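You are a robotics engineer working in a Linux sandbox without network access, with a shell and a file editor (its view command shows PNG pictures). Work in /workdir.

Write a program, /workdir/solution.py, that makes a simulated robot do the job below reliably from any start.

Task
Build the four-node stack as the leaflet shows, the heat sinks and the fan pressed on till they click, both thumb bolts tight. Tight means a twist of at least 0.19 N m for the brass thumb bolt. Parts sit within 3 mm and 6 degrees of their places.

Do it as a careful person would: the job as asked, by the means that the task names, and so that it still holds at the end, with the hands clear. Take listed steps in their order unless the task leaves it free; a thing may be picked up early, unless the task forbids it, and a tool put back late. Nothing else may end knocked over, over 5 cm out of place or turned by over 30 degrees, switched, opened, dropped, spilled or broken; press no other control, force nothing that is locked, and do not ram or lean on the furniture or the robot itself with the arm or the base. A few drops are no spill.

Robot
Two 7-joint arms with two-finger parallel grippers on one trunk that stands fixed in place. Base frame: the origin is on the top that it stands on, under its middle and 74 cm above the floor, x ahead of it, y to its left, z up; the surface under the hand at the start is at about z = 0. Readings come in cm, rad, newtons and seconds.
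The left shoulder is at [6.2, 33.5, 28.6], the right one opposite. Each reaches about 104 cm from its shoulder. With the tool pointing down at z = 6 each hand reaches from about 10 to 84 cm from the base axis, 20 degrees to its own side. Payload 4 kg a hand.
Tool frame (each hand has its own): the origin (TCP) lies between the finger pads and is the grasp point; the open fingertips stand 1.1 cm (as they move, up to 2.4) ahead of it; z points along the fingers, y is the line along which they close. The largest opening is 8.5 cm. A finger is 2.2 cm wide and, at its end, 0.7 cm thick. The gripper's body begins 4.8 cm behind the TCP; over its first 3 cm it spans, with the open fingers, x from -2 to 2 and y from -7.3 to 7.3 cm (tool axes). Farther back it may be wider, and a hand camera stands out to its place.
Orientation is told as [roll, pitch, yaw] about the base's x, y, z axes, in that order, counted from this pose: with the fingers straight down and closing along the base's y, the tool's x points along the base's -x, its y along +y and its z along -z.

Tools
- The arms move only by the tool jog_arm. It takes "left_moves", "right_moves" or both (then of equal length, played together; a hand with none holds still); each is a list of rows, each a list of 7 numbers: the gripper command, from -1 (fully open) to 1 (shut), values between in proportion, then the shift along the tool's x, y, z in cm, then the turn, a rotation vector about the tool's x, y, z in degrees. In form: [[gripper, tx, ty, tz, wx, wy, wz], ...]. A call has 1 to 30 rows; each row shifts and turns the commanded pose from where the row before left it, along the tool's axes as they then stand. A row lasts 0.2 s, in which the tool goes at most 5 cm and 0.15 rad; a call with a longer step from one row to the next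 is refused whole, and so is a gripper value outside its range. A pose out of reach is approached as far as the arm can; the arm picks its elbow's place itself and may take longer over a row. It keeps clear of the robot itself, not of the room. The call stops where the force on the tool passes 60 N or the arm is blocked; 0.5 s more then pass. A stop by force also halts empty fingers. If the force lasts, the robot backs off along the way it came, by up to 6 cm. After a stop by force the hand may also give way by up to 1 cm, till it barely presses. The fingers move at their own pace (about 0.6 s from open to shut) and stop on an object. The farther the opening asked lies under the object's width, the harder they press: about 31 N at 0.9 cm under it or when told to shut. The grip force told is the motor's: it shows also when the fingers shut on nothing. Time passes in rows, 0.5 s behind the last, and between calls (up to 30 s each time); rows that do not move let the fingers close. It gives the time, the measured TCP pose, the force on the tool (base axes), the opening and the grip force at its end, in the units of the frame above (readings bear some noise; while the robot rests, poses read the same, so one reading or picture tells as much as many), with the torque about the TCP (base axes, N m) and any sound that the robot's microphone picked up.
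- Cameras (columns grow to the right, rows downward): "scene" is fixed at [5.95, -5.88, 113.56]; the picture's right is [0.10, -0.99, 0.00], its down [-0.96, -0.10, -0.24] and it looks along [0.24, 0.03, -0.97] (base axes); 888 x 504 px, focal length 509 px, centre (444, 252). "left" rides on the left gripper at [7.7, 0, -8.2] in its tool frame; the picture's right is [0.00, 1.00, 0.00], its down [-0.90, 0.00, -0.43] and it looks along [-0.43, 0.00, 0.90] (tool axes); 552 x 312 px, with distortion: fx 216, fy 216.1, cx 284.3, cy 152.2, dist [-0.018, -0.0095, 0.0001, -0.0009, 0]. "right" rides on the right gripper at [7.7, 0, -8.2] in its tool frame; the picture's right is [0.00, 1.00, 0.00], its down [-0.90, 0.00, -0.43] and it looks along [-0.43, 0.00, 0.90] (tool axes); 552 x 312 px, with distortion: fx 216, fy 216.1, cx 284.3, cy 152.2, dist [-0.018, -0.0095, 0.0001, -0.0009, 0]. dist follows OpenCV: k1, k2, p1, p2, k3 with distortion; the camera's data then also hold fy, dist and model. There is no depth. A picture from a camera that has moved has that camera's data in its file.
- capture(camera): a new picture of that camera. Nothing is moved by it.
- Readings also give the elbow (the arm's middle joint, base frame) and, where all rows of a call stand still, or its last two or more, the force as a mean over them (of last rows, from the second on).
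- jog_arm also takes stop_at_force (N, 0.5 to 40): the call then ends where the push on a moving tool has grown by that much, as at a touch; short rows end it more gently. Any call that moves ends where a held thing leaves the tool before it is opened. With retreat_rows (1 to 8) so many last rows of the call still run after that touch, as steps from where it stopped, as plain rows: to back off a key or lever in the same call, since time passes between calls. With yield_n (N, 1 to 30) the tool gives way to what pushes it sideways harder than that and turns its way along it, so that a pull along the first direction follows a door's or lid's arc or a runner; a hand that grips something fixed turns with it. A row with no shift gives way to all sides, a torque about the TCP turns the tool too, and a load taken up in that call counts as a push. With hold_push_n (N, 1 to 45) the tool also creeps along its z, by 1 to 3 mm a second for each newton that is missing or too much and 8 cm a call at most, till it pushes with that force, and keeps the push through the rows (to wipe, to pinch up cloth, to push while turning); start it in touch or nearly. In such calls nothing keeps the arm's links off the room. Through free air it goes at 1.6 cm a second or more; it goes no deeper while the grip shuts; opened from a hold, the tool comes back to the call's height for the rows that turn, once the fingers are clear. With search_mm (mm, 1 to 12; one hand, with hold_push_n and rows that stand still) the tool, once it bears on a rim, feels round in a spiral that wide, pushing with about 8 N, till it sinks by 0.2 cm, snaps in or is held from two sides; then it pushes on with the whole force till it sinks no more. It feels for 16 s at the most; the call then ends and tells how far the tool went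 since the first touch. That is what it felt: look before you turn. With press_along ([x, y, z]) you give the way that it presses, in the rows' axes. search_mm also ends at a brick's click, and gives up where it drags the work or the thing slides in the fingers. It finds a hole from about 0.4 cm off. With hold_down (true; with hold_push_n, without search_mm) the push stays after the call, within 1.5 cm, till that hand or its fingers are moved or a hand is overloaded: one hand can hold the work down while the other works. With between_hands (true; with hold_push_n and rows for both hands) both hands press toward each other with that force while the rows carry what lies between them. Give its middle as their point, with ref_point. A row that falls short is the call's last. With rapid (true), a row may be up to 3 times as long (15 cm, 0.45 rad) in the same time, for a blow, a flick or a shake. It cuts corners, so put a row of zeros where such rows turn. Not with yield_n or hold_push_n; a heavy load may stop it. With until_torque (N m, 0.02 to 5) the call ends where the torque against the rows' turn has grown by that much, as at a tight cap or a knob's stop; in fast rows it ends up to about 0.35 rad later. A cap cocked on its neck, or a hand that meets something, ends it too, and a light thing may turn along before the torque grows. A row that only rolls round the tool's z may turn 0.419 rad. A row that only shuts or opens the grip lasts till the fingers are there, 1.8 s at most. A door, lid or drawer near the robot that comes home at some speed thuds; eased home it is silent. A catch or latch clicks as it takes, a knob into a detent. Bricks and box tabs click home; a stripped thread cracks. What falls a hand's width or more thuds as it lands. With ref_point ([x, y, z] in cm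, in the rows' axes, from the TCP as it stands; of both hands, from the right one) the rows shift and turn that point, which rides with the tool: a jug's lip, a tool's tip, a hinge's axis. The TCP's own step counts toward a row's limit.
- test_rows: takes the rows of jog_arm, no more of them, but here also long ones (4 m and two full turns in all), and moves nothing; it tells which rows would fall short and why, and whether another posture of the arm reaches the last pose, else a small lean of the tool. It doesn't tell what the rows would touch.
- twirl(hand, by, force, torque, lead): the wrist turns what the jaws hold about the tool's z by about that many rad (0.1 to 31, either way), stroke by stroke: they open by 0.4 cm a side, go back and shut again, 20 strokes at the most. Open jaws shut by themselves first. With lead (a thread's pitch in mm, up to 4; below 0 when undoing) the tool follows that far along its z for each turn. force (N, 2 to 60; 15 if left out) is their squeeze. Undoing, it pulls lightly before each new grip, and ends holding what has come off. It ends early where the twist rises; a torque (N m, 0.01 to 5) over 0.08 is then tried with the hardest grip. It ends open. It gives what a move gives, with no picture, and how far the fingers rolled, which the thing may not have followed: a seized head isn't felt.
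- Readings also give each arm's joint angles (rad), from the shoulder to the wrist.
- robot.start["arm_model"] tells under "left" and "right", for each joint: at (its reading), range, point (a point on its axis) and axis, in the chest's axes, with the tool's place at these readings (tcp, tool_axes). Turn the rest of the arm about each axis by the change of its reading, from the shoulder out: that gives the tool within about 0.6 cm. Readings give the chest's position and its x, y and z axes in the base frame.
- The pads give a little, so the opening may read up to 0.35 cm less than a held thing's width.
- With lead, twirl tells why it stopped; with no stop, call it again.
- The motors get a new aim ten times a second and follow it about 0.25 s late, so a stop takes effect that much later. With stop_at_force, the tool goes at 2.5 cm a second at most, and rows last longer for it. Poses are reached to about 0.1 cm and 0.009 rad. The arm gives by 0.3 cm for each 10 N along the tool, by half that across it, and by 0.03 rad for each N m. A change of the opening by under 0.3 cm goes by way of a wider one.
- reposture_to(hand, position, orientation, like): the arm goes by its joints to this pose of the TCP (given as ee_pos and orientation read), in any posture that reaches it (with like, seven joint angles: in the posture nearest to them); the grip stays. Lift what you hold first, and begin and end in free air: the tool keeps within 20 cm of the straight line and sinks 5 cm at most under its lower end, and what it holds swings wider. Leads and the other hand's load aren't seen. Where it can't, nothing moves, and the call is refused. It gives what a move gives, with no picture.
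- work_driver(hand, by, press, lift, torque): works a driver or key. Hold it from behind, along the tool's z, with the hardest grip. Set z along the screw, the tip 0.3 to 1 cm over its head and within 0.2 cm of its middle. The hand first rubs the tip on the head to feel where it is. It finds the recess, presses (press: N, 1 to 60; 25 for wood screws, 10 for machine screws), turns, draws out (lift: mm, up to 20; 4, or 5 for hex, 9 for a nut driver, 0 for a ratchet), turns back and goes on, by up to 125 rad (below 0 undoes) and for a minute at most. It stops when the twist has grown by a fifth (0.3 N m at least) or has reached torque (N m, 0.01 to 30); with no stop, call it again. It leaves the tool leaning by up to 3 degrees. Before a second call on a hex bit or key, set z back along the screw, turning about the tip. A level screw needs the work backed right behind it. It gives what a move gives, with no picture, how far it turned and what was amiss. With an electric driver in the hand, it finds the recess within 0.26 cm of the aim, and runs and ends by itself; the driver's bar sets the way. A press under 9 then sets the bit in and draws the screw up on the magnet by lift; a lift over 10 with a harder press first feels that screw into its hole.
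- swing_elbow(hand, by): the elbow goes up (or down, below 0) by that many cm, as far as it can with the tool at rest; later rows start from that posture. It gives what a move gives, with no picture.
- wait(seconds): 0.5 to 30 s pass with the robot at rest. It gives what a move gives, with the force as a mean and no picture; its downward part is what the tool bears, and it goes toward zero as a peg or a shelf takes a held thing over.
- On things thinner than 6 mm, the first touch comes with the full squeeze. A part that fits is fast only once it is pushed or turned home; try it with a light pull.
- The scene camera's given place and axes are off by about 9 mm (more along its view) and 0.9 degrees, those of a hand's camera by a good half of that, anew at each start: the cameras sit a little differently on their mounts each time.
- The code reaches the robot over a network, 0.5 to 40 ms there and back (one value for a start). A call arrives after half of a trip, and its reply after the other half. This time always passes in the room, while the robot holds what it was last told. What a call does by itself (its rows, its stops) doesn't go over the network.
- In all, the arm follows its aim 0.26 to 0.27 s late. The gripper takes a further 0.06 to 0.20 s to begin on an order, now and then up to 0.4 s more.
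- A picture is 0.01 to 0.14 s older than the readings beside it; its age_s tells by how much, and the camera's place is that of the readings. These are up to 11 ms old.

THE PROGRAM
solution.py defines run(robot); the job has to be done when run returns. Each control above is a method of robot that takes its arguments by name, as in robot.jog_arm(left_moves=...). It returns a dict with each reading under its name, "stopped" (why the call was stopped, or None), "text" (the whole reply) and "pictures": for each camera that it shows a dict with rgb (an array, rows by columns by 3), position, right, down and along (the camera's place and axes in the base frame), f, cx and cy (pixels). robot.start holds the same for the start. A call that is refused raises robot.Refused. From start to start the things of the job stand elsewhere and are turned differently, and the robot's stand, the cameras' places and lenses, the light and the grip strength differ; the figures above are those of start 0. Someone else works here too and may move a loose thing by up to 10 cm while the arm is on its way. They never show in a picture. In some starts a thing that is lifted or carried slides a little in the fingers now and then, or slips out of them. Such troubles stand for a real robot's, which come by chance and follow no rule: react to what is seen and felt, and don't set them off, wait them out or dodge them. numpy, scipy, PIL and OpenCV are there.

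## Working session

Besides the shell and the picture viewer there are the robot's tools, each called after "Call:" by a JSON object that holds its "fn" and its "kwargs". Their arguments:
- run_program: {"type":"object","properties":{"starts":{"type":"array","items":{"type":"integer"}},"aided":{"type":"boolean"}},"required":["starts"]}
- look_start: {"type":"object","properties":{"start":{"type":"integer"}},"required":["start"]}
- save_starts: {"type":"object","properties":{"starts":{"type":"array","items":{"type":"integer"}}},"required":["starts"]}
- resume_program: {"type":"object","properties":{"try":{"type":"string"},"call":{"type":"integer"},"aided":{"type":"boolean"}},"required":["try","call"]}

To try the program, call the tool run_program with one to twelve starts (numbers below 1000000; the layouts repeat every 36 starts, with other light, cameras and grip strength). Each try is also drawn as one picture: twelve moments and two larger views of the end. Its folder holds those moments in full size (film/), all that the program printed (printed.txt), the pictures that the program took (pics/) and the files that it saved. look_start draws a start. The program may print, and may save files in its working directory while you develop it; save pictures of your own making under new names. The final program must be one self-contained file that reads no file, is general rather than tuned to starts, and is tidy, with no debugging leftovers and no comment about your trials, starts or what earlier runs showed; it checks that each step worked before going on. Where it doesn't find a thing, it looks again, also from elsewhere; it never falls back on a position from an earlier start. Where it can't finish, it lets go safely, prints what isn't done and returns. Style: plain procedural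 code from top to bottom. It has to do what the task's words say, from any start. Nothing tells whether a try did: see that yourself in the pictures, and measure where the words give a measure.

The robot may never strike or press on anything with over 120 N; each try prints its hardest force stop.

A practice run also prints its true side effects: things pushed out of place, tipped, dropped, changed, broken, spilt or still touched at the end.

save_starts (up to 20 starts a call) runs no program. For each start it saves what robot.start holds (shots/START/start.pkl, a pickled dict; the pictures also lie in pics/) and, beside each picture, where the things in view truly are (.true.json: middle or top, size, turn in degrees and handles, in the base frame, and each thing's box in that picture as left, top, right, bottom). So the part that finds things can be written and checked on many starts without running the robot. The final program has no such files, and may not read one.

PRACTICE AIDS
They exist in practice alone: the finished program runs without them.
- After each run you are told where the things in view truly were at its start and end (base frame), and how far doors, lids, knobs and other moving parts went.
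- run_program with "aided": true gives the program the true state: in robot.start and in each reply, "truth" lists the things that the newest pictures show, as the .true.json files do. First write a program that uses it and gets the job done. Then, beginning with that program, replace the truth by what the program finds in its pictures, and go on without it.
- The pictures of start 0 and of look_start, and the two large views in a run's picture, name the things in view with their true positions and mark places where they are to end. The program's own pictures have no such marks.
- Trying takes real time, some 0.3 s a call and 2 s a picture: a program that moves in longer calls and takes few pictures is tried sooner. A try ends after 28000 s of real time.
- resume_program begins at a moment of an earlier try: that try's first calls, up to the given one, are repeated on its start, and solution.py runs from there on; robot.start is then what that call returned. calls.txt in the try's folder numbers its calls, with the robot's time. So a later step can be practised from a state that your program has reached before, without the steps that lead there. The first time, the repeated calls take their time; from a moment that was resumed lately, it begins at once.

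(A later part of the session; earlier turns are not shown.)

```bash
cd /workdir; cat src/55_search.py
```

```text
def laid(kind, rotation):
    """The pose in which a turned thing just touches the bench, with its middle over the origin."""
    solids = placed(MODELS[kind]["hull" if kind == "bolt" else "solids"], rotation)[0]
    return shift(*-middle(kind, rotation)[:2], (extents(solids)[:, 2] - solids[:, 2]).max()) @ rotation


def yaws_of(kind, period=None):
    return spaced(0, period or MODELS[kind]["period"], min(np.degrees(0.5 / np.hypot(*MODELS[kind]["hull"][0, 12:14])), 15))


def footprints(field, things, margin):
    """Which cells of the evidence lie under these things."""
    mask = np.zeros(field["maps"].shape[2:], np.uint8)
    signs = np.array(np.meshgrid([-1, 1], [-1, 1], [-1, 1])).reshape(3, 8).T
    for solid in thing_solids(things):
        corners = solid[:3] + (signs * (solid[12:15] + margin)) @ axes_of(solid).T
        cv2.fillConvexPoly(mask, cv2.convexHull(np.round((corners - field["low"]) / CELL)[:, [1, 0]].astype(np.int32)), 1)
    return mask > 0


def tilted_proposals(kind, views, spot, rest, yaws, screens):
    """Poses near a spot and up to 1.6 cm above it in which a thing leans on others."""
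    rests = [shift(0, 0, spot[2]) @ laid(kind, turn(2, way) @ turn(0, tilt) @ turn(2, -way) @ rest)
             for tilt, ways in ((0, 1), (13, 8), (27, 12)) for way in np.arange(ways) * 360 / ways]
    reach = np.linalg.norm(MODELS[kind]["hull"][0, 12:15]) + 2.4
    near = evidence(nearest_views(views, spot, 8), spot - [reach, reach, 0], spot + [reach, reach, 0.65 * reach])
    return proposals(kind, near, rests, yaws, 6, screens, rises=5)


def board_proposals(views, field, screens, others):
    """Boards often lean on other things, so each green patch is searched over tilts and heights as well."""
    green = field["maps"][BEARINGS + PAINTS.index("green"), :7].mean(axis=0)
    green[footprints(field, [thing for thing in others if thing["kind"] in ("green deck", "board")], 0.5)] = 0
    green = cv2.GaussianBlur(green, (0, 0), 7, borderType=cv2.BORDER_CONSTANT)
    peaks = np.argwhere((green == cv2.dilate(green, np.ones((25, 25)))) & (green > 15))
    spots = [field["low"] + CELL * [*cell, 0] for cell in peaks[np.argsort(-green[tuple(peaks.T)])[:6]]]
    return sum((tilted_proposals("board", views, spot, np.eye(4), range(0, 360, 10), screens) for spot in spots), [])


def ranked(kind, tries, views, screens):
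    """Fits each trial pose within its spread; gives scores and poses, the best first. What hardly shows counts less."""
    found = []
    for pose, spread in tries:
        showing = nearest_views(views, middle(kind, pose), 6)
        pose, score = fit(kind, pose, showing, screens, spread, rounds=(30, 10, 1))
        shares = sorted(exposure(kind, pose, view, screens) for view in showing)
        if spread is LOOSE:
            score *= 0.85 if kind in SMALL_PARTS else 0.95
        found.append((score * min(sum(shares[-3:]) / 1.7, len(shares) / 3, 1), pose))
    return sorted(found, key=lambda entry: -entry[0])


def fallen_tries(kind, views, low, high, screens):
    """Trial poses, each with its spread, for a thing that lies any way up with its lowest point within a box."""
    field = evidence(views, low, np.add(high, [0, 0, 3.6]))
    sides = {"drive": [(0, 0), (0, 50), (0, -50), (0, 90)], "heat sink": [(0, 0), (0, 90), (1, 90)],
             "fan": [(0, 0), (0, 90), (0, 180)], "bolt": [(0, 86)], "board": [(0, 0), (1, 191)]}.get(kind, [(0, 0), (0, 180)])
    tries = []
    for rest in (shift(0, 0, low[2]) @ laid(kind, turn(*side)) for side in sides):
        yaws = yaws_of(kind, 180 if kind in SMALL_PARTS else 360)
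        tries += [(pose, RESTING) for pose in proposals(kind, field, [rest], yaws, 4, screens)]
        for pose in proposals(kind, field, [rest], yaws, 3, screens, rises=int((high[2] - low[2]) / CELL[2]) + 1):
            hull = placed(MODELS[kind]["hull"], pose)[0]
            spot = np.r_[hull[-1, :2], max((hull[:, 2] - extents(hull)[:, 2]).min() - 1.2, 0)]
            leaning = tilted_proposals(kind, views, spot, pose_of([0, 0, 0], pose[:3, :3]), range(-15, 20, 5), screens)
            tries += [(one, LOOSE) for one in [pose] + leaning]
    return tries


def findings(kind, views, field):
    """Scores and poses at which things of a kind may lie within the evidence, the best first."""
    others = standing()
    screens, flat = thing_solids(others, "solids"), [np.eye(4)]
    if kind == "bolt":
        poses = proposals(kind, field, [shift(0, 0, HOLDER_FLOOR)], [0], 10, screens)
        tries = [(pose, np.array([0.3, 0.3, 0.1, 0.01, 0.01, 1e-5])) for pose in poses]
    elif kind == "holder":
        feet = [thing["pose"][:3, 3] * [1, 1, 0] for thing in others if thing["kind"] == "bolt"]
        tries = [(shift(*(a + b) / 2) @ turn(2, np.degrees(np.arctan2(*(b - a)[1::-1]))), RESTING)
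                 for a, b in zip(feet, feet[1:])]
    elif kind == "board":
        poses = board_proposals(views, field, screens, others)
        tries = [(pose, LOOSE) for pose in poses] + [(pose, RESTING) for pose in poses if pose[2, 3] < 0.1]
    else:
        count = {"drive": 45, "heat sink": 16}.get(kind, 5)
        poses = proposals(kind, field, flat, yaws_of(kind), count, screens)
        if kind in ("base", "roof"):
            poses += [pose @ turn(2, yaw) for pose in poses for yaw in (90, 180, 270)]
        if kind == "drive":
            poses += [pose @ shift(0, y, 0) for pose in poses for y in (-0.9, 0.9)]
            poses += proposals(kind, field, [laid(kind, turn(0, 90))], yaws_of(kind), 6, screens)
            poses += [thing["pose"] @ shift(0, y, 0.5) for thing in others if thing["kind"] == "rack" for y in RACK_SLOTS]
        tries = [(pose, RESTING) for pose in poses]
    return ranked(kind, tries, views, screens)


def of_kind(kind):
    return [thing for thing in THINGS if thing["kind"] == kind]


def sure_score(kind):
    """From this score on, a fit is taken for the thing itself and not for something that resembles it."""
    return {"fan": 0.3, "heat sink": 0.27, "board": 0.17, "bolt": 0.17}.get(kind, 0.21)


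def has_room(kind, pose):
    """Whether a thing could lie in this pose beside all those that are known."""
    known = of_kind(kind)
    if any(distance(pose, one["pose"]) < 1 for one in known) or overlaps(kind, pose, thing_solids(known), 0.3):
        return False
    if kind in ORDER and pose[1, 3] > STATE["side wall"] + 92:
        return False
    depth = {"drive": 0.2, "heat sink": 0.35, "board": 0.35, "bolt": 9, "holder": 9}.get(kind, 0.68)
    return not overlaps(kind, pose, thing_solids(standing(), "solids"), depth)


def accept(kind, number, found, trusted=True):
    """Adds the best findings of a kind to the known things, until there are `number` of them."""
    for score, pose in sorted(found, key=lambda entry: -entry[0]):
        if score > 0.08 and has_room(kind, pose): LOG("found" if len(of_kind(kind)) < number else "  spare", kind, round(score, 2), DESC(pose))  #DEV
        if len(of_kind(kind)) < number and score > max(sure_score(kind) - 0.12, 0.09) and has_room(kind, pose):
            THINGS.append({"kind": kind, "pose": pose, "seated": False, "sure": trusted and score > sure_score(kind),
                           "tumbled": not trusted or pose[2, 2] < 0.8})
            THINGS[-1]["score"] = score  #DEV


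def discover(kind, number, views, field):
    accept(kind, number, findings(kind, views, field))


def mark_clutter(field):
    """Whatever is coloured and not a known thing belongs to another job and is kept clear of."""
    kinds = [BEARINGS + PAINTS.index(paint) for paint in ("blue", "green", "red", "wood", "brass")]
    odd = (field["maps"][kinds, 2].sum(axis=0) > 170) & ~footprints(field, THINGS, 1.0)
    rows, columns = np.array(odd.shape) // 12
    share = odd[:rows * 12, :columns * 12].reshape(rows, 12, columns, 12).mean(axis=(1, 3))
    for i, j in np.argwhere(share > 0.2):
        x, y, _ = field["low"] + CELL * [12 * i + 5.5, 12 * j + 5.5, 0]
        if STATE["side wall"] + 65 < y < STATE["side wall"] + 100 and 5 < x < STATE["back wall"] - 20:
            THINGS.append({"kind": "clutter", "pose": shift(x, y, 0), "seated": False})


def paper_signs(views, plane, along):
    """For each place along a sloping plane: how clearly white paper begins there, ends there, and is printed on."""
    points = apply(plane, np.stack(np.meshgrid(0, along, np.arange(1, 22, 0.4), indexing="ij"), axis=-1)[0])
    sums, weights = 0, 25
    for view in views:
        pixels = project(view, points)
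        white = np.log(sample(view["rgb"].min(axis=2), pixels) + 10.0)
        seen = cv2.erode(sample(open_pixels(view), pixels, cv2.INTER_NEAREST), np.ones((21, 1)), borderValue=0)
        around = cv2.dilate(white, np.ones((15, 1)))
        signs = [np.roll(white, -2 * way, axis=0) - np.roll(around, 9 * way, axis=0) for way in (1, -1)]
        sums, weights = sums + (seen * np.clip(signs + [around - white], -0.1, 0.25)).sum(axis=2), weights + seen.sum(axis=1)
    return sums / weights


def find_leaflets(views):
    """Two leaflets lean side by side in front of the back wall: finds them by their print and their white margins."""
    along, half = STATE["side wall"] + np.arange(0, 140, 0.25), int(MODELS["leaflet"]["hull"][0, 13] / 0.25)
    planes = [shift(STATE["back wall"] - away, 0, 0.55) for away in np.arange(16, 25, 0.5)]
    begins, ends, printed = np.stack([paper_signs(views, plane @ turn(1, 30), along) for plane in planes], axis=1)
    merits = begins[:, :-2 * half] + cv2.dilate(ends, np.ones((9, 1)))[:, 2 * half:]
    merits += 3 * cv2.blur(printed, (2 * half, 1))[:, half:-half]
    for _ in range(2):
        i, j = np.unravel_index(merits.argmax(), merits.shape)
        _d = abs(np.arange(merits.shape[1]) - j); _s = merits.max(), merits[:, (_d > 16) & (_d < 168)].max()  #DEV
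        merits[:, max(j - 2 * half, 0):j + 2 * half] = -1
        tries = [(planes[i] @ shift(0, along[j], 0) @ turn(2, yaw) @ shift(0, 0.25 * half, 0) @ turn(1, 30),
                  np.array([0.3, 0.1, 0.1, 1e-5, 0.01, 0.01])) for yaw in range(-4, 5)]
        THINGS.append({"kind": "leaflet", "pose": ranked("leaflet", tries, views, thing_solids([]))[0][1], "seated": False})
        THINGS[-1]["score"] = _s; LOG("found leaflet", np.array(_s), DESC(THINGS[-1]["pose"]))  #DEV
    for view in views:
        del view["open"]


def bench_evidence(views, height=2.8):
    return evidence(views, [-4, STATE["side wall"], 0], [STATE["back wall"], STATE["side wall"] + 100, height])


def take_stock(views):
    """Finds the leaflets, the fixtures and all parts in the pictures of a survey."""
    back, side = STATE["back wall"], STATE["side wall"]
    find_leaflets(views)
    field = bench_evidence(views, 4.4)
    for kind in (*DECKS, "roof", "fan", "base"):
        discover(kind, 1, views, field)
    calibrate_by_parts([thing for thing in THINGS if thing["kind"] != "leaflet"], views)
    for kind, number in (("mat", 1), ("rack", 1), ("board", 4)):
        discover(kind, number, views, field)
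    mark_clutter(field)
    discover("bolt", 2, views, evidence(views, [20, side, 13.8], [back, side + 40, 15.0]))
    field["maps"] = field["maps"][..., :int(78 / CELL[1])]
    for kind, number in (("holder", 1), ("heat sink", 4), ("drive", 4)):
        field["maps"][:, :, footprints(field, THINGS, 0.3)] = 0
        discover(kind, number, views, field)


def first_survey():
    """Surveys the bench from high up and well away from its back, where tall things may stand."""
    views = [make_view(hand, STATE["robot"].start["pictures"][hand]) for hand in HANDS]
    find_walls(views)
    side, STATE["back wall"] = STATE["side wall"], 68
    MODELS["unseen"] = {"hull": solids_of([[44, side, 0, 80, side + 130, 16], [57, side + 19, 0, 80, side + 130, 27]])}
    THINGS.append({"kind": "unseen", "pose": np.eye(4)})
    views += survey(bench_spots())
    THINGS.clear()
    for hand in HANDS:
        calibrate_by_features(hand, views)
    find_walls(views)
    take_stock(views)


def look_around(point, count, ranges=(24, 30, 37), unlike=(), facing=(0, 0, 1)):
    """Pictures of a point from several sides, by the arm that is at work if it stands well to it."""
    def awkwardness(hand):
        reach = np.linalg.norm(point[:2] - ARMS[hand]["points"][0, :2])
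        return max(reach - 62, 0) + max(16 - reach, 0) + 3 * parked(hand)
    hand, views = min(HANDS, key=awkwardness), []
    for _ in range(count):
        views += filter(None, [look_at(hand, point, ranges, [*unlike, *views], 0.5, facing)])
    return views


def forget(thing):
    THINGS[:] = [one for one in THINGS if one is not thing]


def shift_thing(thing, pose):
    """Gives a thing a new pose; if it is part of the stack, the whole stack follows it."""
    change = pose @ inverse(thing["pose"])
    for one in STACK if thing["seated"] else [thing]:
        one["pose"] = change @ one["pose"]


def support_factor(kind, pose, solids):
    """1 for a pose in which a thing lies flat on the bench or is propped up by others, less for one that it can't keep."""
    own, centre = MODELS[kind]["solids"], shift(*middle(kind, pose))
    gap, height = [clearance(placed(own, pose), under)[0] for under in (solids, bench_solids())]
    falls = RANDOM.normal([0, 0, -0.4, 0, 0, 0], [0.15, 0.15, 0, 0.12, 0.12, 0.12], (60, 6))
    lower = [centre @ nudge(fall) @ inverse(centre) @ pose for fall in falls]
    held_up = clearance(placed(own, lower), np.vstack([solids, bench_solids()]), 0.1).max() < 0
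    return (height > -0.25) * (1 if held_up and (gap < 0.3 or abs(pose[2, :3]).max() > 0.99) else 0.55)


def search(kind, views, spot, reach, guesses=()):
    """Scores and poses, the best first, of a part that may lie any way up within `reach` of a spot."""
    first, last = np.array([[-4, STATE["side wall"]], [STATE["back wall"], STATE["side wall"] + 99]])
    low, high = np.clip(spot[:2] - reach, first, last - 5), np.clip(spot[:2] + reach, first + 5, last)
    bottom, top = (13.8, 15.0) if kind == "bolt" else (0, 4.4)
    field, screens = evidence(views, [*low, bottom], [*high, top]), thing_solids(standing(), "solids")
    if kind in SMALL_PARTS:
        field["maps"][:, :, footprints(field, standing(), 0.3)] = 0
    tries = [(pose, spread) for pose in guesses for spread in (RESTING, LOOSE)]
    tries += fallen_tries(kind, views, [*low, 0], [*high, 3.6], screens)
    if STACK and np.linalg.norm(spot[:2] - STACK[0]["pose"][:2, 3]) < reach + 6:
        plate = top_plate()["pose"][:3, 3]
        tries += fallen_tries(kind, views, plate - [10, 10, 0], plate + [10, 10, 3.6], screens)
        if [kind] == ORDER[len(STACK) - 1:len(STACK)]:
            tries += [(seat_pose(kind), RESTING)] + [(seat_pose(kind) @ shift(0, 0, z), LOOSE) for z in (0.3, 0.6, 0.9)]
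    found = findings(kind, views, field)
    found += [(score * support_factor(kind, pose, screens), pose)
              for score, pose in ranked(kind, tries, views, screens) if score > 0.05]
    return sorted((entry for entry in found if has_room(kind, entry[1])), key=lambda entry: -entry[0])


def refresh(views, spot, reach):
    """Follows the known things near a spot that the pictures show to have been shifted or turned."""
    for thing in [top_plate() for _ in STACK[:1]] + standing(*STACK, *of_kind("leaflet"), *of_kind("clutter")):
        kind, before = thing["kind"], thing["pose"]
        hull = placed(MODELS[kind]["hull"], before)[0, -1]
        showing = nearest_views(views, hull[:3], 6)
        if len(showing) < 3 or np.linalg.norm(hull[:2] - spot[:2]) > reach:
            continue
        forget(thing)
        screens = thing_solids(standing(*STACK * thing["seated"]), "solids")
        score, pose = ranked(kind, [(before, RESTING)], showing, screens)[0]
        if score < (0.08 if kind in SMALL_PARTS else 1.3 * sure_score(kind)):
            wide, top = 10 + np.linalg.norm(hull[12:15]), hull[2] + extents(hull)[2]
            field = evidence(showing, [*hull[:2] - wide, max(top - 3.4, 0)], [*hull[:2] + wide, top + 0.3])
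            poses = proposals(kind, field, [shift(*-hull[:2], 0) @ before], range(-80, 81, 4), 4, screens[:0])
            for better, moved in ranked(kind, [(one, RESTING) for one in poses], showing, screens)[:1]:
                score, pose = (better, moved) if better > 1.3 * score else (score, pose)
        THINGS.append(thing)
        if score > (0.9 if kind in SMALL_PARTS else 0.6) * sure_score(kind) and not same_pose(kind, pose, before, 0.25, 3):
            LOG("NOTE moved", kind, round(score, 2), DESC(before), DESC(pose))  #DEV
            shift_thing(thing, pose)


def look_under(pose):
    """Searches the place from which a thing was lifted for small parts that are still missing."""
    missing = [kind for kind in SMALL_PARTS if sum(thing["sure"] for thing in of_kind(kind)) < ORDER.count(kind)]
    views = look_around(pose[:3, 3], 3 * bool(missing))
    for kind in missing:
        found = [entry for entry in search(kind, views, pose[:3, 3], 8) if entry[0] > 0.85 * sure_score(kind)]
        accept(kind, len(of_kind(kind)) + 2, found, trusted=False)


def fin_signs(pose, views, screens):
    """Above zero if a heat sink's top shows the stripes of its fins, below zero if it is seen to be smooth."""
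    points, across, stripes = apply(pose, SINK_TOP), SINK_TOP[0, :, 1], []
    window = np.hanning(len(across)) / np.hanning(len(across)).sum()
    for view in views:
        pixels, ahead = project(view, points), (camera_pose(view)[:3, 3] - points[0, 0]) @ pose[:3, 2] > 0
        if ahead and np.linalg.norm(pixels[0, 0] - pixels[0, -1]) > 14 and in_sight(view, points[7], screens).all():
            brightness = sample(view["rgb"].astype(np.float32), pixels).mean(axis=(0, 2))
            stripes.append(abs(window * (brightness - window @ brightness) @ np.exp(2j * np.pi * across / FIN_PITCH)))
    LOG("fins", np.array(stripes))  #DEV
    return max(stripes, default=0.35) - 0.35


def label_signs(pose, views, screens):
    """Above zero if the two dark gaps between the words of a drive's label lie as they do when it stands upright."""
    x, line = DRIVE_SIDE[:, 0], abs(DRIVE_SIDE[:, 2] - 1.1) < 0.25
    pattern = line * sum(side * np.exp(-((x + side * gap) / 0.13) ** 2) for gap in (-0.47, 0.83) for side in (-1, 1))
    sides = drive_sides(pose, views, screens)
    return sum(weight * (values @ pattern) for values, seen, weight in sides if seen[line].all()) / 600


def right_way_up(kind, pose):
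    """A heat sink or a drive has the same outline upside down: gives the pose that close pictures bear out."""
    normal, signs = (pose[:3, 1], label_signs) if kind == "drive" else (pose[:3, 2], fin_signs)
    views, screens = [], thing_solids(standing(), "solids")
    for facing in (normal, -normal):
        views += look_around(middle(kind, pose), 1, (17, 20, 24, 30), views, facing if facing[2] > -0.6 else -facing)
    closer = fit(kind, pose, views, screens, RESTING / 3, rounds=(6, 1))[0]
    flip = shift(0, 0, 2 * MODELS[kind]["hull"][0, 2]) @ turn(1, 180)
    LOG("way up", kind, signs(closer, views, screens), signs(closer @ flip, views, screens))  #DEV
    return pose @ flip if signs(closer @ flip, views, screens) > signs(closer, views, screens) + 0.15 else pose


def spot_of(kind, pose):
    """Where to look for a thing that was let go of in this pose."""
    x, y, z = middle(kind, pose)
    floor = top_plate()["pose"][2, 3] if STACK and np.linalg.norm([x, y] - STACK[0]["pose"][:2, 3]) < 8 else 0
    return np.array([x, y, 10 if kind == "bolt" and pose[2, 3] < 1 and z > 10 else min(z, floor + 1.5)])


def find_again(thing):
    """Searches around a thing's last known pose, then farther out, then close by the best find; tells if it was found."""
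    forget(thing)
    kind, guesses, views = thing["kind"], [thing["pose"]], []
    for guess, reach, ranges in ((0, 13, (24, 30, 37)), (0, 27, (34, 40, 28)), (-1, 8, (20, 24, 30, 37))):
        spot = spot_of(kind, guesses[guess])
        views += look_around(spot, 3, ranges)
        refresh(views, spot, reach + 5)
        score, pose = (search(kind, views, spot, reach, guesses) + [(0, guesses[0])])[0]
        LOG("found again", kind, reach, round(score, 2), DESC(pose), middle(kind, pose))  #DEV
        guesses.append(pose)
        if thing["sure"] and same_pose(kind, pose, guesses[0], 0.7, 10):
            score *= 1.7
        if score > sure_score(kind) and np.linalg.norm(spot_of(kind, pose) - spot) < 11:
            break
    if score < 0.7 * sure_score(kind):
        return False
    thing["tumbled"] |= pose[2, 2] < 0.8
    thing.update(pose=right_way_up(kind, pose) if kind in SMALL_PARTS and thing["tumbled"] else pose, sure=True)
    THINGS.append(thing)
    return True


def top_plate():
    return next(thing for thing in STACK[::-1] if thing["kind"] in (*DECKS, "base", "roof"))


def find_stack():
    spot = top_plate()["pose"][:3, 3]
    refresh(look_around(spot, 3), spot, 20)


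def search_bench(kind, scatter):
    """Surveys the whole bench for one more thing of a kind and looks closely at the best finds; gives it or None."""
    views, centre, tried = survey(bench_spots(scatter)), np.array([35, STATE["side wall"] + 45, 0]), []
    refresh(views, centre, 60)
    for score, pose in search(kind, views, centre, 45):
        if score > 0.07 and len(tried) < 3 and not alike(tried, pose, 5, 180).any():
            tried.append(pose)
            thing = {"kind": kind, "pose": pose, "seated": False, "sure": False, "tumbled": True}
            LOG("NOTE candidate", kind, round(score, 2), DESC(pose))  #DEV
            if find_again(thing):
                return thing
    return None
```

```bash
cd /workdir; cat src/60_plan.py
```

```text
# ---------------------------------------------------------------- choosing grasps

PICK_GAP, RELEASE_GAP = 0.8, 0.45   # how much wider than a part the fingers open
USUAL_RISE = 5.0                    # from this height the hand comes straight down
NO_WAY = 30                         # the cost of what can't be done
MOST_SKEW = {"heat sink": (45, 10), "drive": (30, 35), "bolt": (0, 0)}   # yaw and roll in degrees
LEANS = (0, -10, 10, -20, 20, -32, 32, -45, 45, -56, 56)


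def grasps_on(kind, frame, width, length, top, floors, cost, slides=(0,), leans=LEANS):
    """Grasps on two faces that lie `width` apart along a frame's y, with the fingers down to one of the `floors`."""
    pad = np.array([[x, 0, finger_reach(width) - z] for x in spaced(-1.1, 1.1, 0.2) for z in spaced(0, 2.4, 0.06)])
    parts = np.vstack([finger_solids(width + 0.1, width + PICK_GAP), hand_solids(width + PICK_GAP)])
    grasps = []
    for (rank, floor), slide, lean, flip in product(enumerate(floors), slides, leans, (0, 180)):
        dip = 1.1 * np.sin(np.radians(lean))
        tool = shift(slide - dip, 0, floor + abs(dip)) @ turn(1, lean) @ pose_of([0, 0, finger_reach(width)], TOOL_DOWN)
        touching, pose = apply(tool, pad), frame @ tool @ turn(2, flip)
        share = np.mean((abs(touching[:, 0]) < length / 2) & (touching[:, 2] < top))
        if share > 0.06 and clearance(placed(parts, pose), MODELS[kind]["solids"])[0] > 0:
            grasps.append({"pose": pose, "width": width, "cost": cost + 0.6 * rank + 0.3 * abs(slide) + 0.1 / share})
    return grasps


def tumbling_grasps(kind, axes):
    """Slanting grasps over each edge of a block, whose fingers stay clear of the bench on both faces opposite."""
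    centre, half = MODELS[kind]["hull"][0, :3], MODELS[kind]["hull"][0, 12:15]
    grasps = []
    for frame in Rotation.create_group("O").as_matrix().round():
        long, wide, high = abs(frame).T @ half
        for lean in (33, 45, 57) if frame[axes, 1].any() else ():
            way = turn(1, lean)[:3, 2]
            tip = np.minimum(0.8 * way, np.array([long, 9, high]) - 0.17 - 1.1 * way[::-1])
            pose = pose_of(centre, frame) @ shift(*tip) @ turn(1, lean) @ shift(0, 0, -finger_reach(2 * wide))
            grasps.append({"pose": pose, "width": 2 * wide, "cost": 1.5})
    return grasps


def build_grasps():
    straight, crosswise, from_below = np.eye(4), turn(2, 90), turn(0, 180)
    deck = grasps_on(DECKS[0], shift(0, 3.9, 0), 1.8, 7.8, 1.2, [0.45], 0, (0, -2, 2))
    for (x, y), side, way in product(BOLT_HOLES, (-1, 1), (straight, crosswise)):
        deck += grasps_on(DECKS[0], shift(side * x, y, 0) @ way, 1.5, 1.5, 2.8, [0.6, 1.35], 3)
    grasps = {kind: deck for kind in DECKS}
    grasps["board"] = (grasps_on("board", shift(3.0, 0.05, 0), 5.2, 1.5, 1.5, [0.35], 0, (0, -0.4, 0.4))
                       + grasps_on("board", shift(0.3, 0, 0), 5.6, 7, 0.16, [-0.08], 1.5, (0, -1.2), [0])
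                       + grasps_on("board", shift(3.4, 0, 0) @ crosswise, 1.9, 5, 1.6, [0.35, 0.8], 0.8, (0, -1, 1))
                       + grasps_on("board", shift(2.6, 0, 0) @ from_below, 5.6, 3, 0, [-0.9], 1.5))
    grasps["drive"] = (grasps_on("drive", straight, 1.1, 7, 2.2, [1.1, 1.45], 0, (0, -2, 2))
                       + grasps_on("drive", crosswise, 7, 1.1, 2.2, [0.2, 1.1], 1.5, (0, -1.15, 1.15)))
    grasps["heat sink"] = (grasps_on("heat sink", crosswise, 2.8, 2.2, 1.3, [0.45, 0.15], 0)
                           + grasps_on("heat sink", straight, 2.2, 2.8, 1.3, [0.45, 0.15], 0.4))
    grasps["roof"] = sum((grasps_on("roof", way, 5.68, 5.68, 1.1, [0.43], 0) for way in (straight, crosswise)), [])
    for y in (-3.65, 3.65):
        grasps["roof"] += grasps_on("roof", shift(0, y, 0) @ from_below, 3.1, 4, 0, [-0.8], 1.5, (0, -0.5, 0.5))
    grasps["fan"] = grasps_on("fan", straight, 5, 5, 2, [1.0], 0, (0, -1.2, 1.2))
    grasps["bolt"] = grasps_on("bolt", straight, KNOB_WIDTH, 2.2, KNOB_TOP, [KNOB_BOTTOM - 0.3], 0, (0, -0.45, 0.45),
                               (*LEANS, -70, 70, -86, 86))
    for kind, some in grasps.items():
        MODELS[kind]["grasps"] = [dict(grasp, pose=twin @ grasp["pose"]) for twin in twins(kind, straight) for grasp in some]
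    for kind, axes in (("drive", [0]), ("heat sink", [0, 1, 2]), ("fan", [0, 1])):
        MODELS[kind]["grasps"] += tumbling_grasps(kind, axes)
    for side in (-90, 90):
        MODELS["drive"]["grasps"] += grasps_on("drive", shift(0, 0, 1.1) @ turn(0, side), 2.2, 7, 0.55, [-0.4], 1, (0, -2, 2))


def lifted(tools, height):
    """Tool poses raised as steeply as the fingers can slide off what lies between them."""
    raised = np.array(tools)
    closing = raised[..., :3, 1]
    raised[..., :3, 3] += height * unit([0, 0, 1] - closing * closing[..., 2:])
    return raised


def points_down(tools):
    return (tools[..., 2, 2] < -0.3) & (abs(tools[..., 2, 1]) < 0.65)


def tool_margins(hand, tools, spans, rise, others):
    """The free space beside the fingers and around the hand on the way down to each tool pose.

    `spans` holds for each the narrowest and the widest opening.
    """
    knobs = [solids_of([np.tile(middle("bolt", one["pose"]), 2)], radius=1.25) for one in others if one["kind"] == "bolt"]
    room = np.vstack([thing_solids(others, "solids"), *knobs, wall_solids(), robot_solids(hand, False)])
    spans, near, far = np.broadcast_to(spans, (len(tools), 2)), np.zeros(len(tools)), np.zeros(len(tools))
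    for span in np.unique(spans, axis=0):
        mine = (spans == span).all(axis=1)
        fingers, body = finger_solids(*span), hand_solids(span[1])
        near[mine] = np.min([clearance(placed(fingers, lifted(tools[mine], height)), room, 0.4) for height in (0, 2)], axis=0)
        near[mine] -= clearance(placed(fingers, tools[mine]), bench_solids(-0.15)) < 0
        far[mine] = np.min([clearance(placed(body, lifted(tools[mine], height)), np.vstack([room, bench_solids()]), 2.0)
                            for height in (0, rise / 2, rise)], axis=0)
    return near, far


def grasp_costs(hand, tools, spans, rise, others):
    """What it costs to come down to each tool pose (infinite if blocked or out of reach), and the postures above."""
    costs, starts = np.full(len(tools), np.inf), np.zeros((len(tools), 7))
    usable = np.flatnonzero(points_down(tools))
    joints, found = postures(hand, *[lifted(tools[usable], height) for height in (rise, rise / 2, -0.4)])
    usable, joints = usable[found], joints[:, found]
    near, far = tool_margins(hand, tools[usable], np.broadcast_to(spans, (len(tools), 2))[usable], rise, others)
    lean = np.degrees(np.arccos(np.minimum(-tools[usable, 2, 2], 1)))
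    slack = (ARMS[hand]["limits"] - abs(joints)).min(axis=(0, 2))
    cost = 12 * (0.4 - near) ** 2 + 0.8 * (2.0 - far) + (lean / 42) ** 2 + 3 * np.maximum(0.3 - slack, 0) + abs(joints[0, :, 2])
    costs[usable], starts[usable] = np.where((near > 0.03) & (far > 0.3), cost, np.inf), joints[0]
    return costs, starts


def rise_of(kind, pose):
    """How high above this pose a part is clear of what it sits in."""
    if kind != "bolt" or pose[2, 2] < 0.9:
        return USUAL_RISE
    return ROD_LENGTH + 1.7 if np.linalg.norm(pose[:2, 3] - STACK[0]["pose"][:2, 3]) < 7.4 else 6.0


def miss_costs(tools):
    """Tool poses like those that have failed before are tried later."""
    return sum(0.8 * alike(tools, missed, 3, 180) + 2 * alike(tools, missed, 1, 12) for missed in MISSES)


def cheapest(plans):
    return min(plans, key=lambda plan: plan["cost"], default={"cost": NO_WAY})


def plan_picks(thing, askew=0):
    """The ways to grasp a thing and lift it, the cheapest first.

    In `askew` more random tries the hand comes turned and tilted, and the squeeze brings the thing in line.
    """
    kind, others = thing["kind"], standing(thing)
    above = [shift(0, 0, height) @ thing["pose"] for height in (0.7, 1.5, 2.5)]
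    loose = [one for one in others if "grasps" in MODELS[one["kind"]] and not one["seated"]]
    grasps = [grasp for grasp in MODELS[kind]["grasps"] if points_down(thing["pose"] @ grasp["pose"])]
    if not grasps or clearance(placed(MODELS[kind]["solids"], above), thing_solids(loose, "solids")).min() < -0.15:
        return []
    skews = RANDOM.uniform(-1, 1, (askew, 2)) * (RANDOM.random((askew, 2)) < [0.8, 0.5]) * MOST_SKEW.get(kind, (30, 10))
    yaws, rolls = np.radians(np.r_[np.zeros((len(grasps), 2)), skews]).T
    grasps += [grasps[i] for i in RANDOM.integers(len(grasps), size=askew)]
    poses, widths, own = [np.array([grasp[key] for grasp in grasps]) for key in ("pose", "width", "cost")]
    openings, picks = widths + PICK_GAP + np.ceil(12 * abs(np.sin(yaws)) + 5 * abs(rolls)) / 5, thing["pose"] @ poses
    tips = picks[:, :3, 3] + 2 * picks[:, :3, 2] + np.outer(abs(rolls), [0, 0, 0.3])
    tilts = Rotation.from_rotvec(rolls[:, None] * unit(np.cross(picks[:, :3, 1], [0, 0, 1]))).as_matrix()
    picks[:, :3, :3] = turns(2, yaws) @ tilts @ picks[:, :3, :3]
    picks[:, :3, 3] = tips - 2 * picks[:, :3, 2]
    plans = []
    for hand in HANDS:
        costs, starts = grasp_costs(hand, picks, np.c_[widths, openings], rise_of(kind, thing["pose"]), others)
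        costs += own + miss_costs(picks) + 3 * abs(yaws) + 6 * abs(rolls)
        plans += [{"thing": thing, "hand": hand, "grasp": grasps[i], "tool": picks[i], "opening": openings[i],
                   "posture": starts[i], "cost": costs[i]} for i in np.flatnonzero(np.isfinite(costs) & (openings < 8.5))]
    return sorted(plans, key=lambda plan: plan["cost"])


def plan_move(picks, goals, job):
    """Extends ways to pick a thing up into the best ways to carry it to one of the goal poses."""
    plans = []
    for hand in HANDS:
        mine = {id(pick["grasp"]): pick for pick in picks[::-1] if pick["hand"] == hand}
        mine = sorted(mine.values(), key=lambda pick: pick["cost"])
        if not mine or not len(goals):
            continue
        thing = mine[0]["thing"]
        tools = goals @ np.array([pick["grasp"]["pose"] for pick in mine])[:, None]
        pairs = np.argwhere(points_down(tools))[:1200]
        widths, costs, starts = map(np.array, zip(*[(pick["grasp"]["width"], pick["cost"], pick["posture"]) for pick in mine]))
        release, ends = grasp_costs(hand, tools[tuple(pairs.T)], widths[pairs[:, :1]] + [0, RELEASE_GAP],
                                    rise_of(thing["kind"], goals[0]), standing(thing))
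        costs = costs[pairs[:, 0]] + release + 0.1 * abs(ends - starts[pairs[:, 0]]).max(axis=1)
        for i in np.argsort(costs)[:min(np.isfinite(costs).sum(), 5)]:
            plans.append(dict(mine[pairs[i, 0]], job=job, goal=goals[pairs[i, 1]], arrival=ends[i], cost=costs[i]))
    return plans


def attitudes(kind):
    """The ways to put a part down: upright, then on a side or so tilted that it sinks upright, then upside down."""
    if kind == "bolt":
        return [twins(kind, np.eye(4)), twins(kind, turn(0, 86))]
    tilts = (-90, 90) if kind in (*SMALL_PARTS, "fan") else (-62, -35, 35, 62)
    return [[np.eye(4)], [turn(axis, tilt) for axis in range(2 - (kind == "drive")) for tilt in tilts], [turn(0, 180)]]


def free_places(thing, ways):
    """Poses on bare spots of the bench, or for an upright bolt in its holder, where a thing can be put down."""
    kind, side = thing["kind"], STATE["side wall"]
    if kind == "bolt" and ways[0][2, 2] > 0.9:
        holes = [holder["pose"] @ shift(x, 0, HOLDER_FLOOR) for holder in of_kind("holder") for x in (-2.5, 2.5)]
        holes = [hole for hole in holes if all(one is thing or distance(hole, one["pose"]) > 1 for one in of_kind(kind))]
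        return np.reshape([hole @ way for hole in holes for way in ways], (-1, 4, 4))
    room = np.vstack([thing_solids(standing(thing)), wall_solids(), robot_solids("left", False)])
    rests = [laid(kind, way) for way in ways]
    poses = np.array([shift(x, y, 0) @ turn(2, yaw) @ rests[i % len(rests)] for i, (x, y, yaw) in
                      enumerate(RANDOM.uniform([10, side + 8, 0], [STATE["back wall"] - 24, side + 82, 360], (3000, 3)))])
    space = clearance(placed(MODELS[kind]["hull"], poses), room, 3.0)
    cramped = sum(np.maximum(apart - np.linalg.norm(poses[:, :2, 3] - centre[:2], axis=1), 0)
                  for centre, apart in ((ARMS["right"]["points"][0], 28), (STACK[0]["pose"][:, 3], 22)))
    best = np.argsort(0.075 * cramped - space + 9 * (space < 0.5), kind="stable")[:100]
    return poses[best[space[best] > 0.5]]


def supposing(thing, pose, judge):
    """What `judge` says of a thing if it lay in another pose."""
    here, thing["pose"] = thing["pose"], pose
    verdict = judge(thing)
    thing["pose"] = here
    return verdict


def move_cost(thing, goals):
    return cheapest(plan_move(plan_picks(thing), goals, "detour"))["cost"] if len(goals) else 0


def plan_detour(thing, onward=()):
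    """Ways to put a thing down on a free spot, upright if that can be done, from which it can be carried onward."""
    picks, plans = plan_picks(thing, 4000), []
    for stage, ways in enumerate(attitudes(thing["kind"]) if picks else []):
        goals = free_places(thing, ways)
        for plan in plan_move(picks, goals, "detour"):
            plan["cost"] += 2 + 4 * stage + supposing(thing, plan["goal"], lambda one: move_cost(one, onward))
            plans.append(plan)
        if cheapest(plans)["cost"] < 14 + 6 * stage:
            break
        onward = goals if len(goals) else onward
    return plans


def pick_cost(thing):
    return cheapest(plan_picks(thing, 600))["cost"]


def pushing_tools(spot, heading, choices):
    """Poses of the shut fingers behind a spot; each choice holds two leans, a twist, and how far back and aside."""
    along, across, twist = np.radians(choices[:, :3]).T
    rotations = turns(2, np.radians(heading)) @ turns(1, along) @ turns(0, across) @ turns(2, twist) @ TOOL_DOWN
    tools = np.tile(np.eye(4), (len(choices), 1, 1))
    tools[:, :3, :3], tools[:, :3, 3] = rotations, spot - choices[:, 3:] @ turn(2, heading)[:3, :2].T
    tools[:, 2, 3] += abs(rotations[:, 2]) @ [1.1, 0.8, 0]
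    return tools @ shift(0, 0, -finger_reach(0))


def best_pushing_tools(hand, thing, spot, heading, length):
    """Narrows random pushing poses down to those with the most room, and gives them with their strokes."""
    low, high = np.array([[-55, -45, -180, 1.0, -0.4], [55, 45, 180, 2.6, 0.4]])
    choices, way = RANDOM.uniform(low, high, (240, 5)), turn(2, heading)[:3, 0]
    for scatter in 0.1 * 0.7 ** np.arange(7):
        tools, strokes = pushing_tools(spot, heading, choices), np.outer(length + choices[:, 3] - 0.9, way)
        ends = np.array([shift(*stroke) for stroke in strokes]) @ tools
        margins = [tool_margins(hand, poses, (0, 0), USUAL_RISE, others)
                   for poses, others in ((tools, standing()), ((tools + ends) / 2, standing(thing)), (ends, standing(thing)))]
        near, far = np.min(margins, axis=0)
        merit = np.minimum(4 * near, far) - 2 * ~postures(hand, tools, ends)[1]
        order = np.argsort(0.4 * abs(np.sin(np.radians(2 * choices[:, 2]))) + np.hypot(*choices[:, :2].T) / 150 - merit)[:10]
        if merit.max() < 0.3 - 20 * scatter or merit[order].min() > 1.5:
            break
        choices = np.clip(np.repeat(choices[order], 10, axis=0) + RANDOM.normal(0, scatter, (100, 5)) * (high - low), low, high)
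    order = order[merit[order] > 0.25]
    return tools[order], strokes[order]


def plan_push(thing, lengths, onward):
    """Ways to shove a thing over the bench with shut fingers; `onward` tells what it costs to go on from there."""
    kind, here = thing["kind"], thing["pose"]
    hull = placed(MODELS[kind]["hull"], here)[0, -1:]
    room = np.vstack([thing_solids(standing(thing), "solids"), wall_solids(), robot_solids("left", False)])
    plans = []
    for heading in range(0, 360, 10):
        way = turn(2, heading)[:3, 0]
        spot = hull[0, :3] + ray_depths(hull[0, :3], way[None], hull)[0, 0] * way - [0, 0, extents(hull)[0, 2] - 0.15]
        squareness = abs(way @ axes_of(hull[0])).max()
        own = 4 + squareness * np.sqrt(1.0001 - squareness ** 2) * np.linalg.norm(hull[0, 12:15])
        runs = np.arange(0, max(lengths) + 0.1, 0.75)
        space = clearance(placed(MODELS[kind]["hull"], [shift(*way * run + [0, 0, 0.1]) @ here for run in runs]), room, 0.5)
        free, some = [length for length in lengths if space[runs <= length].min() > space[0] - 0.05], []
        for hand in HANDS:
            for length in free:
                tools, strokes = best_pushing_tools(hand, thing, spot, heading, length)
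                costs, starts = grasp_costs(hand, tools, (0, 0), USUAL_RISE, standing())
                if not np.isfinite(costs).any():
                    break
                some += [{"job": "push", "thing": thing, "hand": hand, "tool": tool, "opening": 0, "posture": start,
                          "stroke": stroke, "length": length, "cost": cost}
                         for tool, stroke, start, cost in zip(tools, strokes, starts, costs + own + miss_costs(tools))]
        later = {length: supposing(thing, shift(*way * length) @ here, onward) + 0.15 * length for length in free if some}
        for plan in some:
            plan["cost"] += min(cost + 5 * (length > plan["length"]) for length, cost in later.items() if length >= plan["length"])
            plan["goal"] = shift(*way * plan["length"]) @ here  #DEV
        plans += [plan for plan in some if np.isfinite(plan["cost"])]
    return plans


def plan_strokes(hole, others):
    """Clockwise strokes with which a hand can turn the bolt in a hole, straight from above."""
    grasp = pose_of([0, 0, KNOB_BOTTOM + 0.1 + finger_reach(KNOB_WIDTH)], TOOL_DOWN)
    tools = np.array([shift(*hole[:3, 3]) @ turn(2, -yaw) @ grasp for yaw in range(0, 510, 10)])
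    plans = []
    for hand in HANDS:
        costs, joints = grasp_costs(hand, tools, (KNOB_WIDTH, KNOB_WIDTH + 1.0), 4.0, others)
        for first in range(36):
            for last in range(first + 1, first + 16):
                if np.isinf(costs[[first, last]]).any() or abs(joints[last] - joints[last - 1]).max() > 0.25:
                    break
                plans.append({"hand": hand, "tool": tools[first], "posture": joints[first], "angle": 10 * (last - first),
                              "cost": costs[first:last + 1].max() + 30 / (last - first)})
    return [plan for plan in plans if plan["angle"] >= 40]


def stroke_cost(base):
    """What it will cost to tighten both bolts of a stack built on this base."""
    height = BASE_HEIGHT + len(DECKS) * DECK_HEIGHT + 1.0 - ROD_LENGTH
    return sum(cheapest(plan_strokes(base["pose"] @ shift(*hole, height), of_kind("leaflet")))["cost"] for hole in BOLT_HOLES)


def seat_of(kind):
    """The seated part on which the next part of a kind goes, and its pose on that part."""
    deck = next((thing for thing in STACK[::-1] if thing["kind"] in DECKS), STACK[0])
    latest = {thing["kind"]: thing for thing in STACK}
    if kind == "board":
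        return deck, shift(0, -1.7, 0.8)
    if kind == "drive":
        return deck, shift(0, 3.9, 0.3)
    if kind == "heat sink":
        return latest["board"], shift(-1.2, 0, 0.34)
    if kind == "fan":
        return latest["roof"], shift(0, 0, 0.3)
    if kind == "bolt":
        first_taken = "bolt" in latest and step_between(latest["roof"]["pose"], latest["bolt"]["pose"])[0] < 0
        return latest["roof"], shift(*BOLT_HOLES[int(first_taken)], 1.0 - ROD_LENGTH + THREAD_LENGTH)
    return deck, shift(0, 0, BASE_HEIGHT if deck is STACK[0] else DECK_HEIGHT)


def seat_pose(kind):
    support, offset = seat_of(kind)
    return support["pose"] @ offset


def next_plans(kind):
    """Ways to bring a part of a kind nearer to its seat: straight there, by a free spot, by a push or by clearing around it."""
    seats = seat_pose(kind)[None]
    loose = [thing for thing in THINGS if "grasps" in MODELS[thing["kind"]] and not thing["seated"]]
    wanted = [thing for thing in loose if thing["kind"] == kind]
    plans = [plan for thing in wanted for plan in plan_move(plan_picks(thing), seats, "seat")]
    if cheapest(plans)["cost"] > 4.5:
        plans += [plan for thing in wanted for plan in plan_detour(thing, seats)]
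    if cheapest(plans)["cost"] > 11:
        plans += [plan for thing in wanted if rise_of(kind, thing["pose"]) == USUAL_RISE and pick_cost(thing) > 9
                  for plan in plan_push(thing, (3, 6, 9, 12), pick_cost)]
    if cheapest(plans)["cost"] >= NO_WAY:
        covers = [thing for thing in loose if thing["kind"] == "board" and thing["pose"][2, 3] > 0.3 and not wanted]
        neighbours = [thing for thing in loose if thing["kind"] not in (kind, "bolt")
                      and any(distance(thing["pose"], one["pose"]) < 10 for one in wanted)]
        plans += [plan for thing in covers + neighbours for plan in plan_detour(thing)]
    return plans
```

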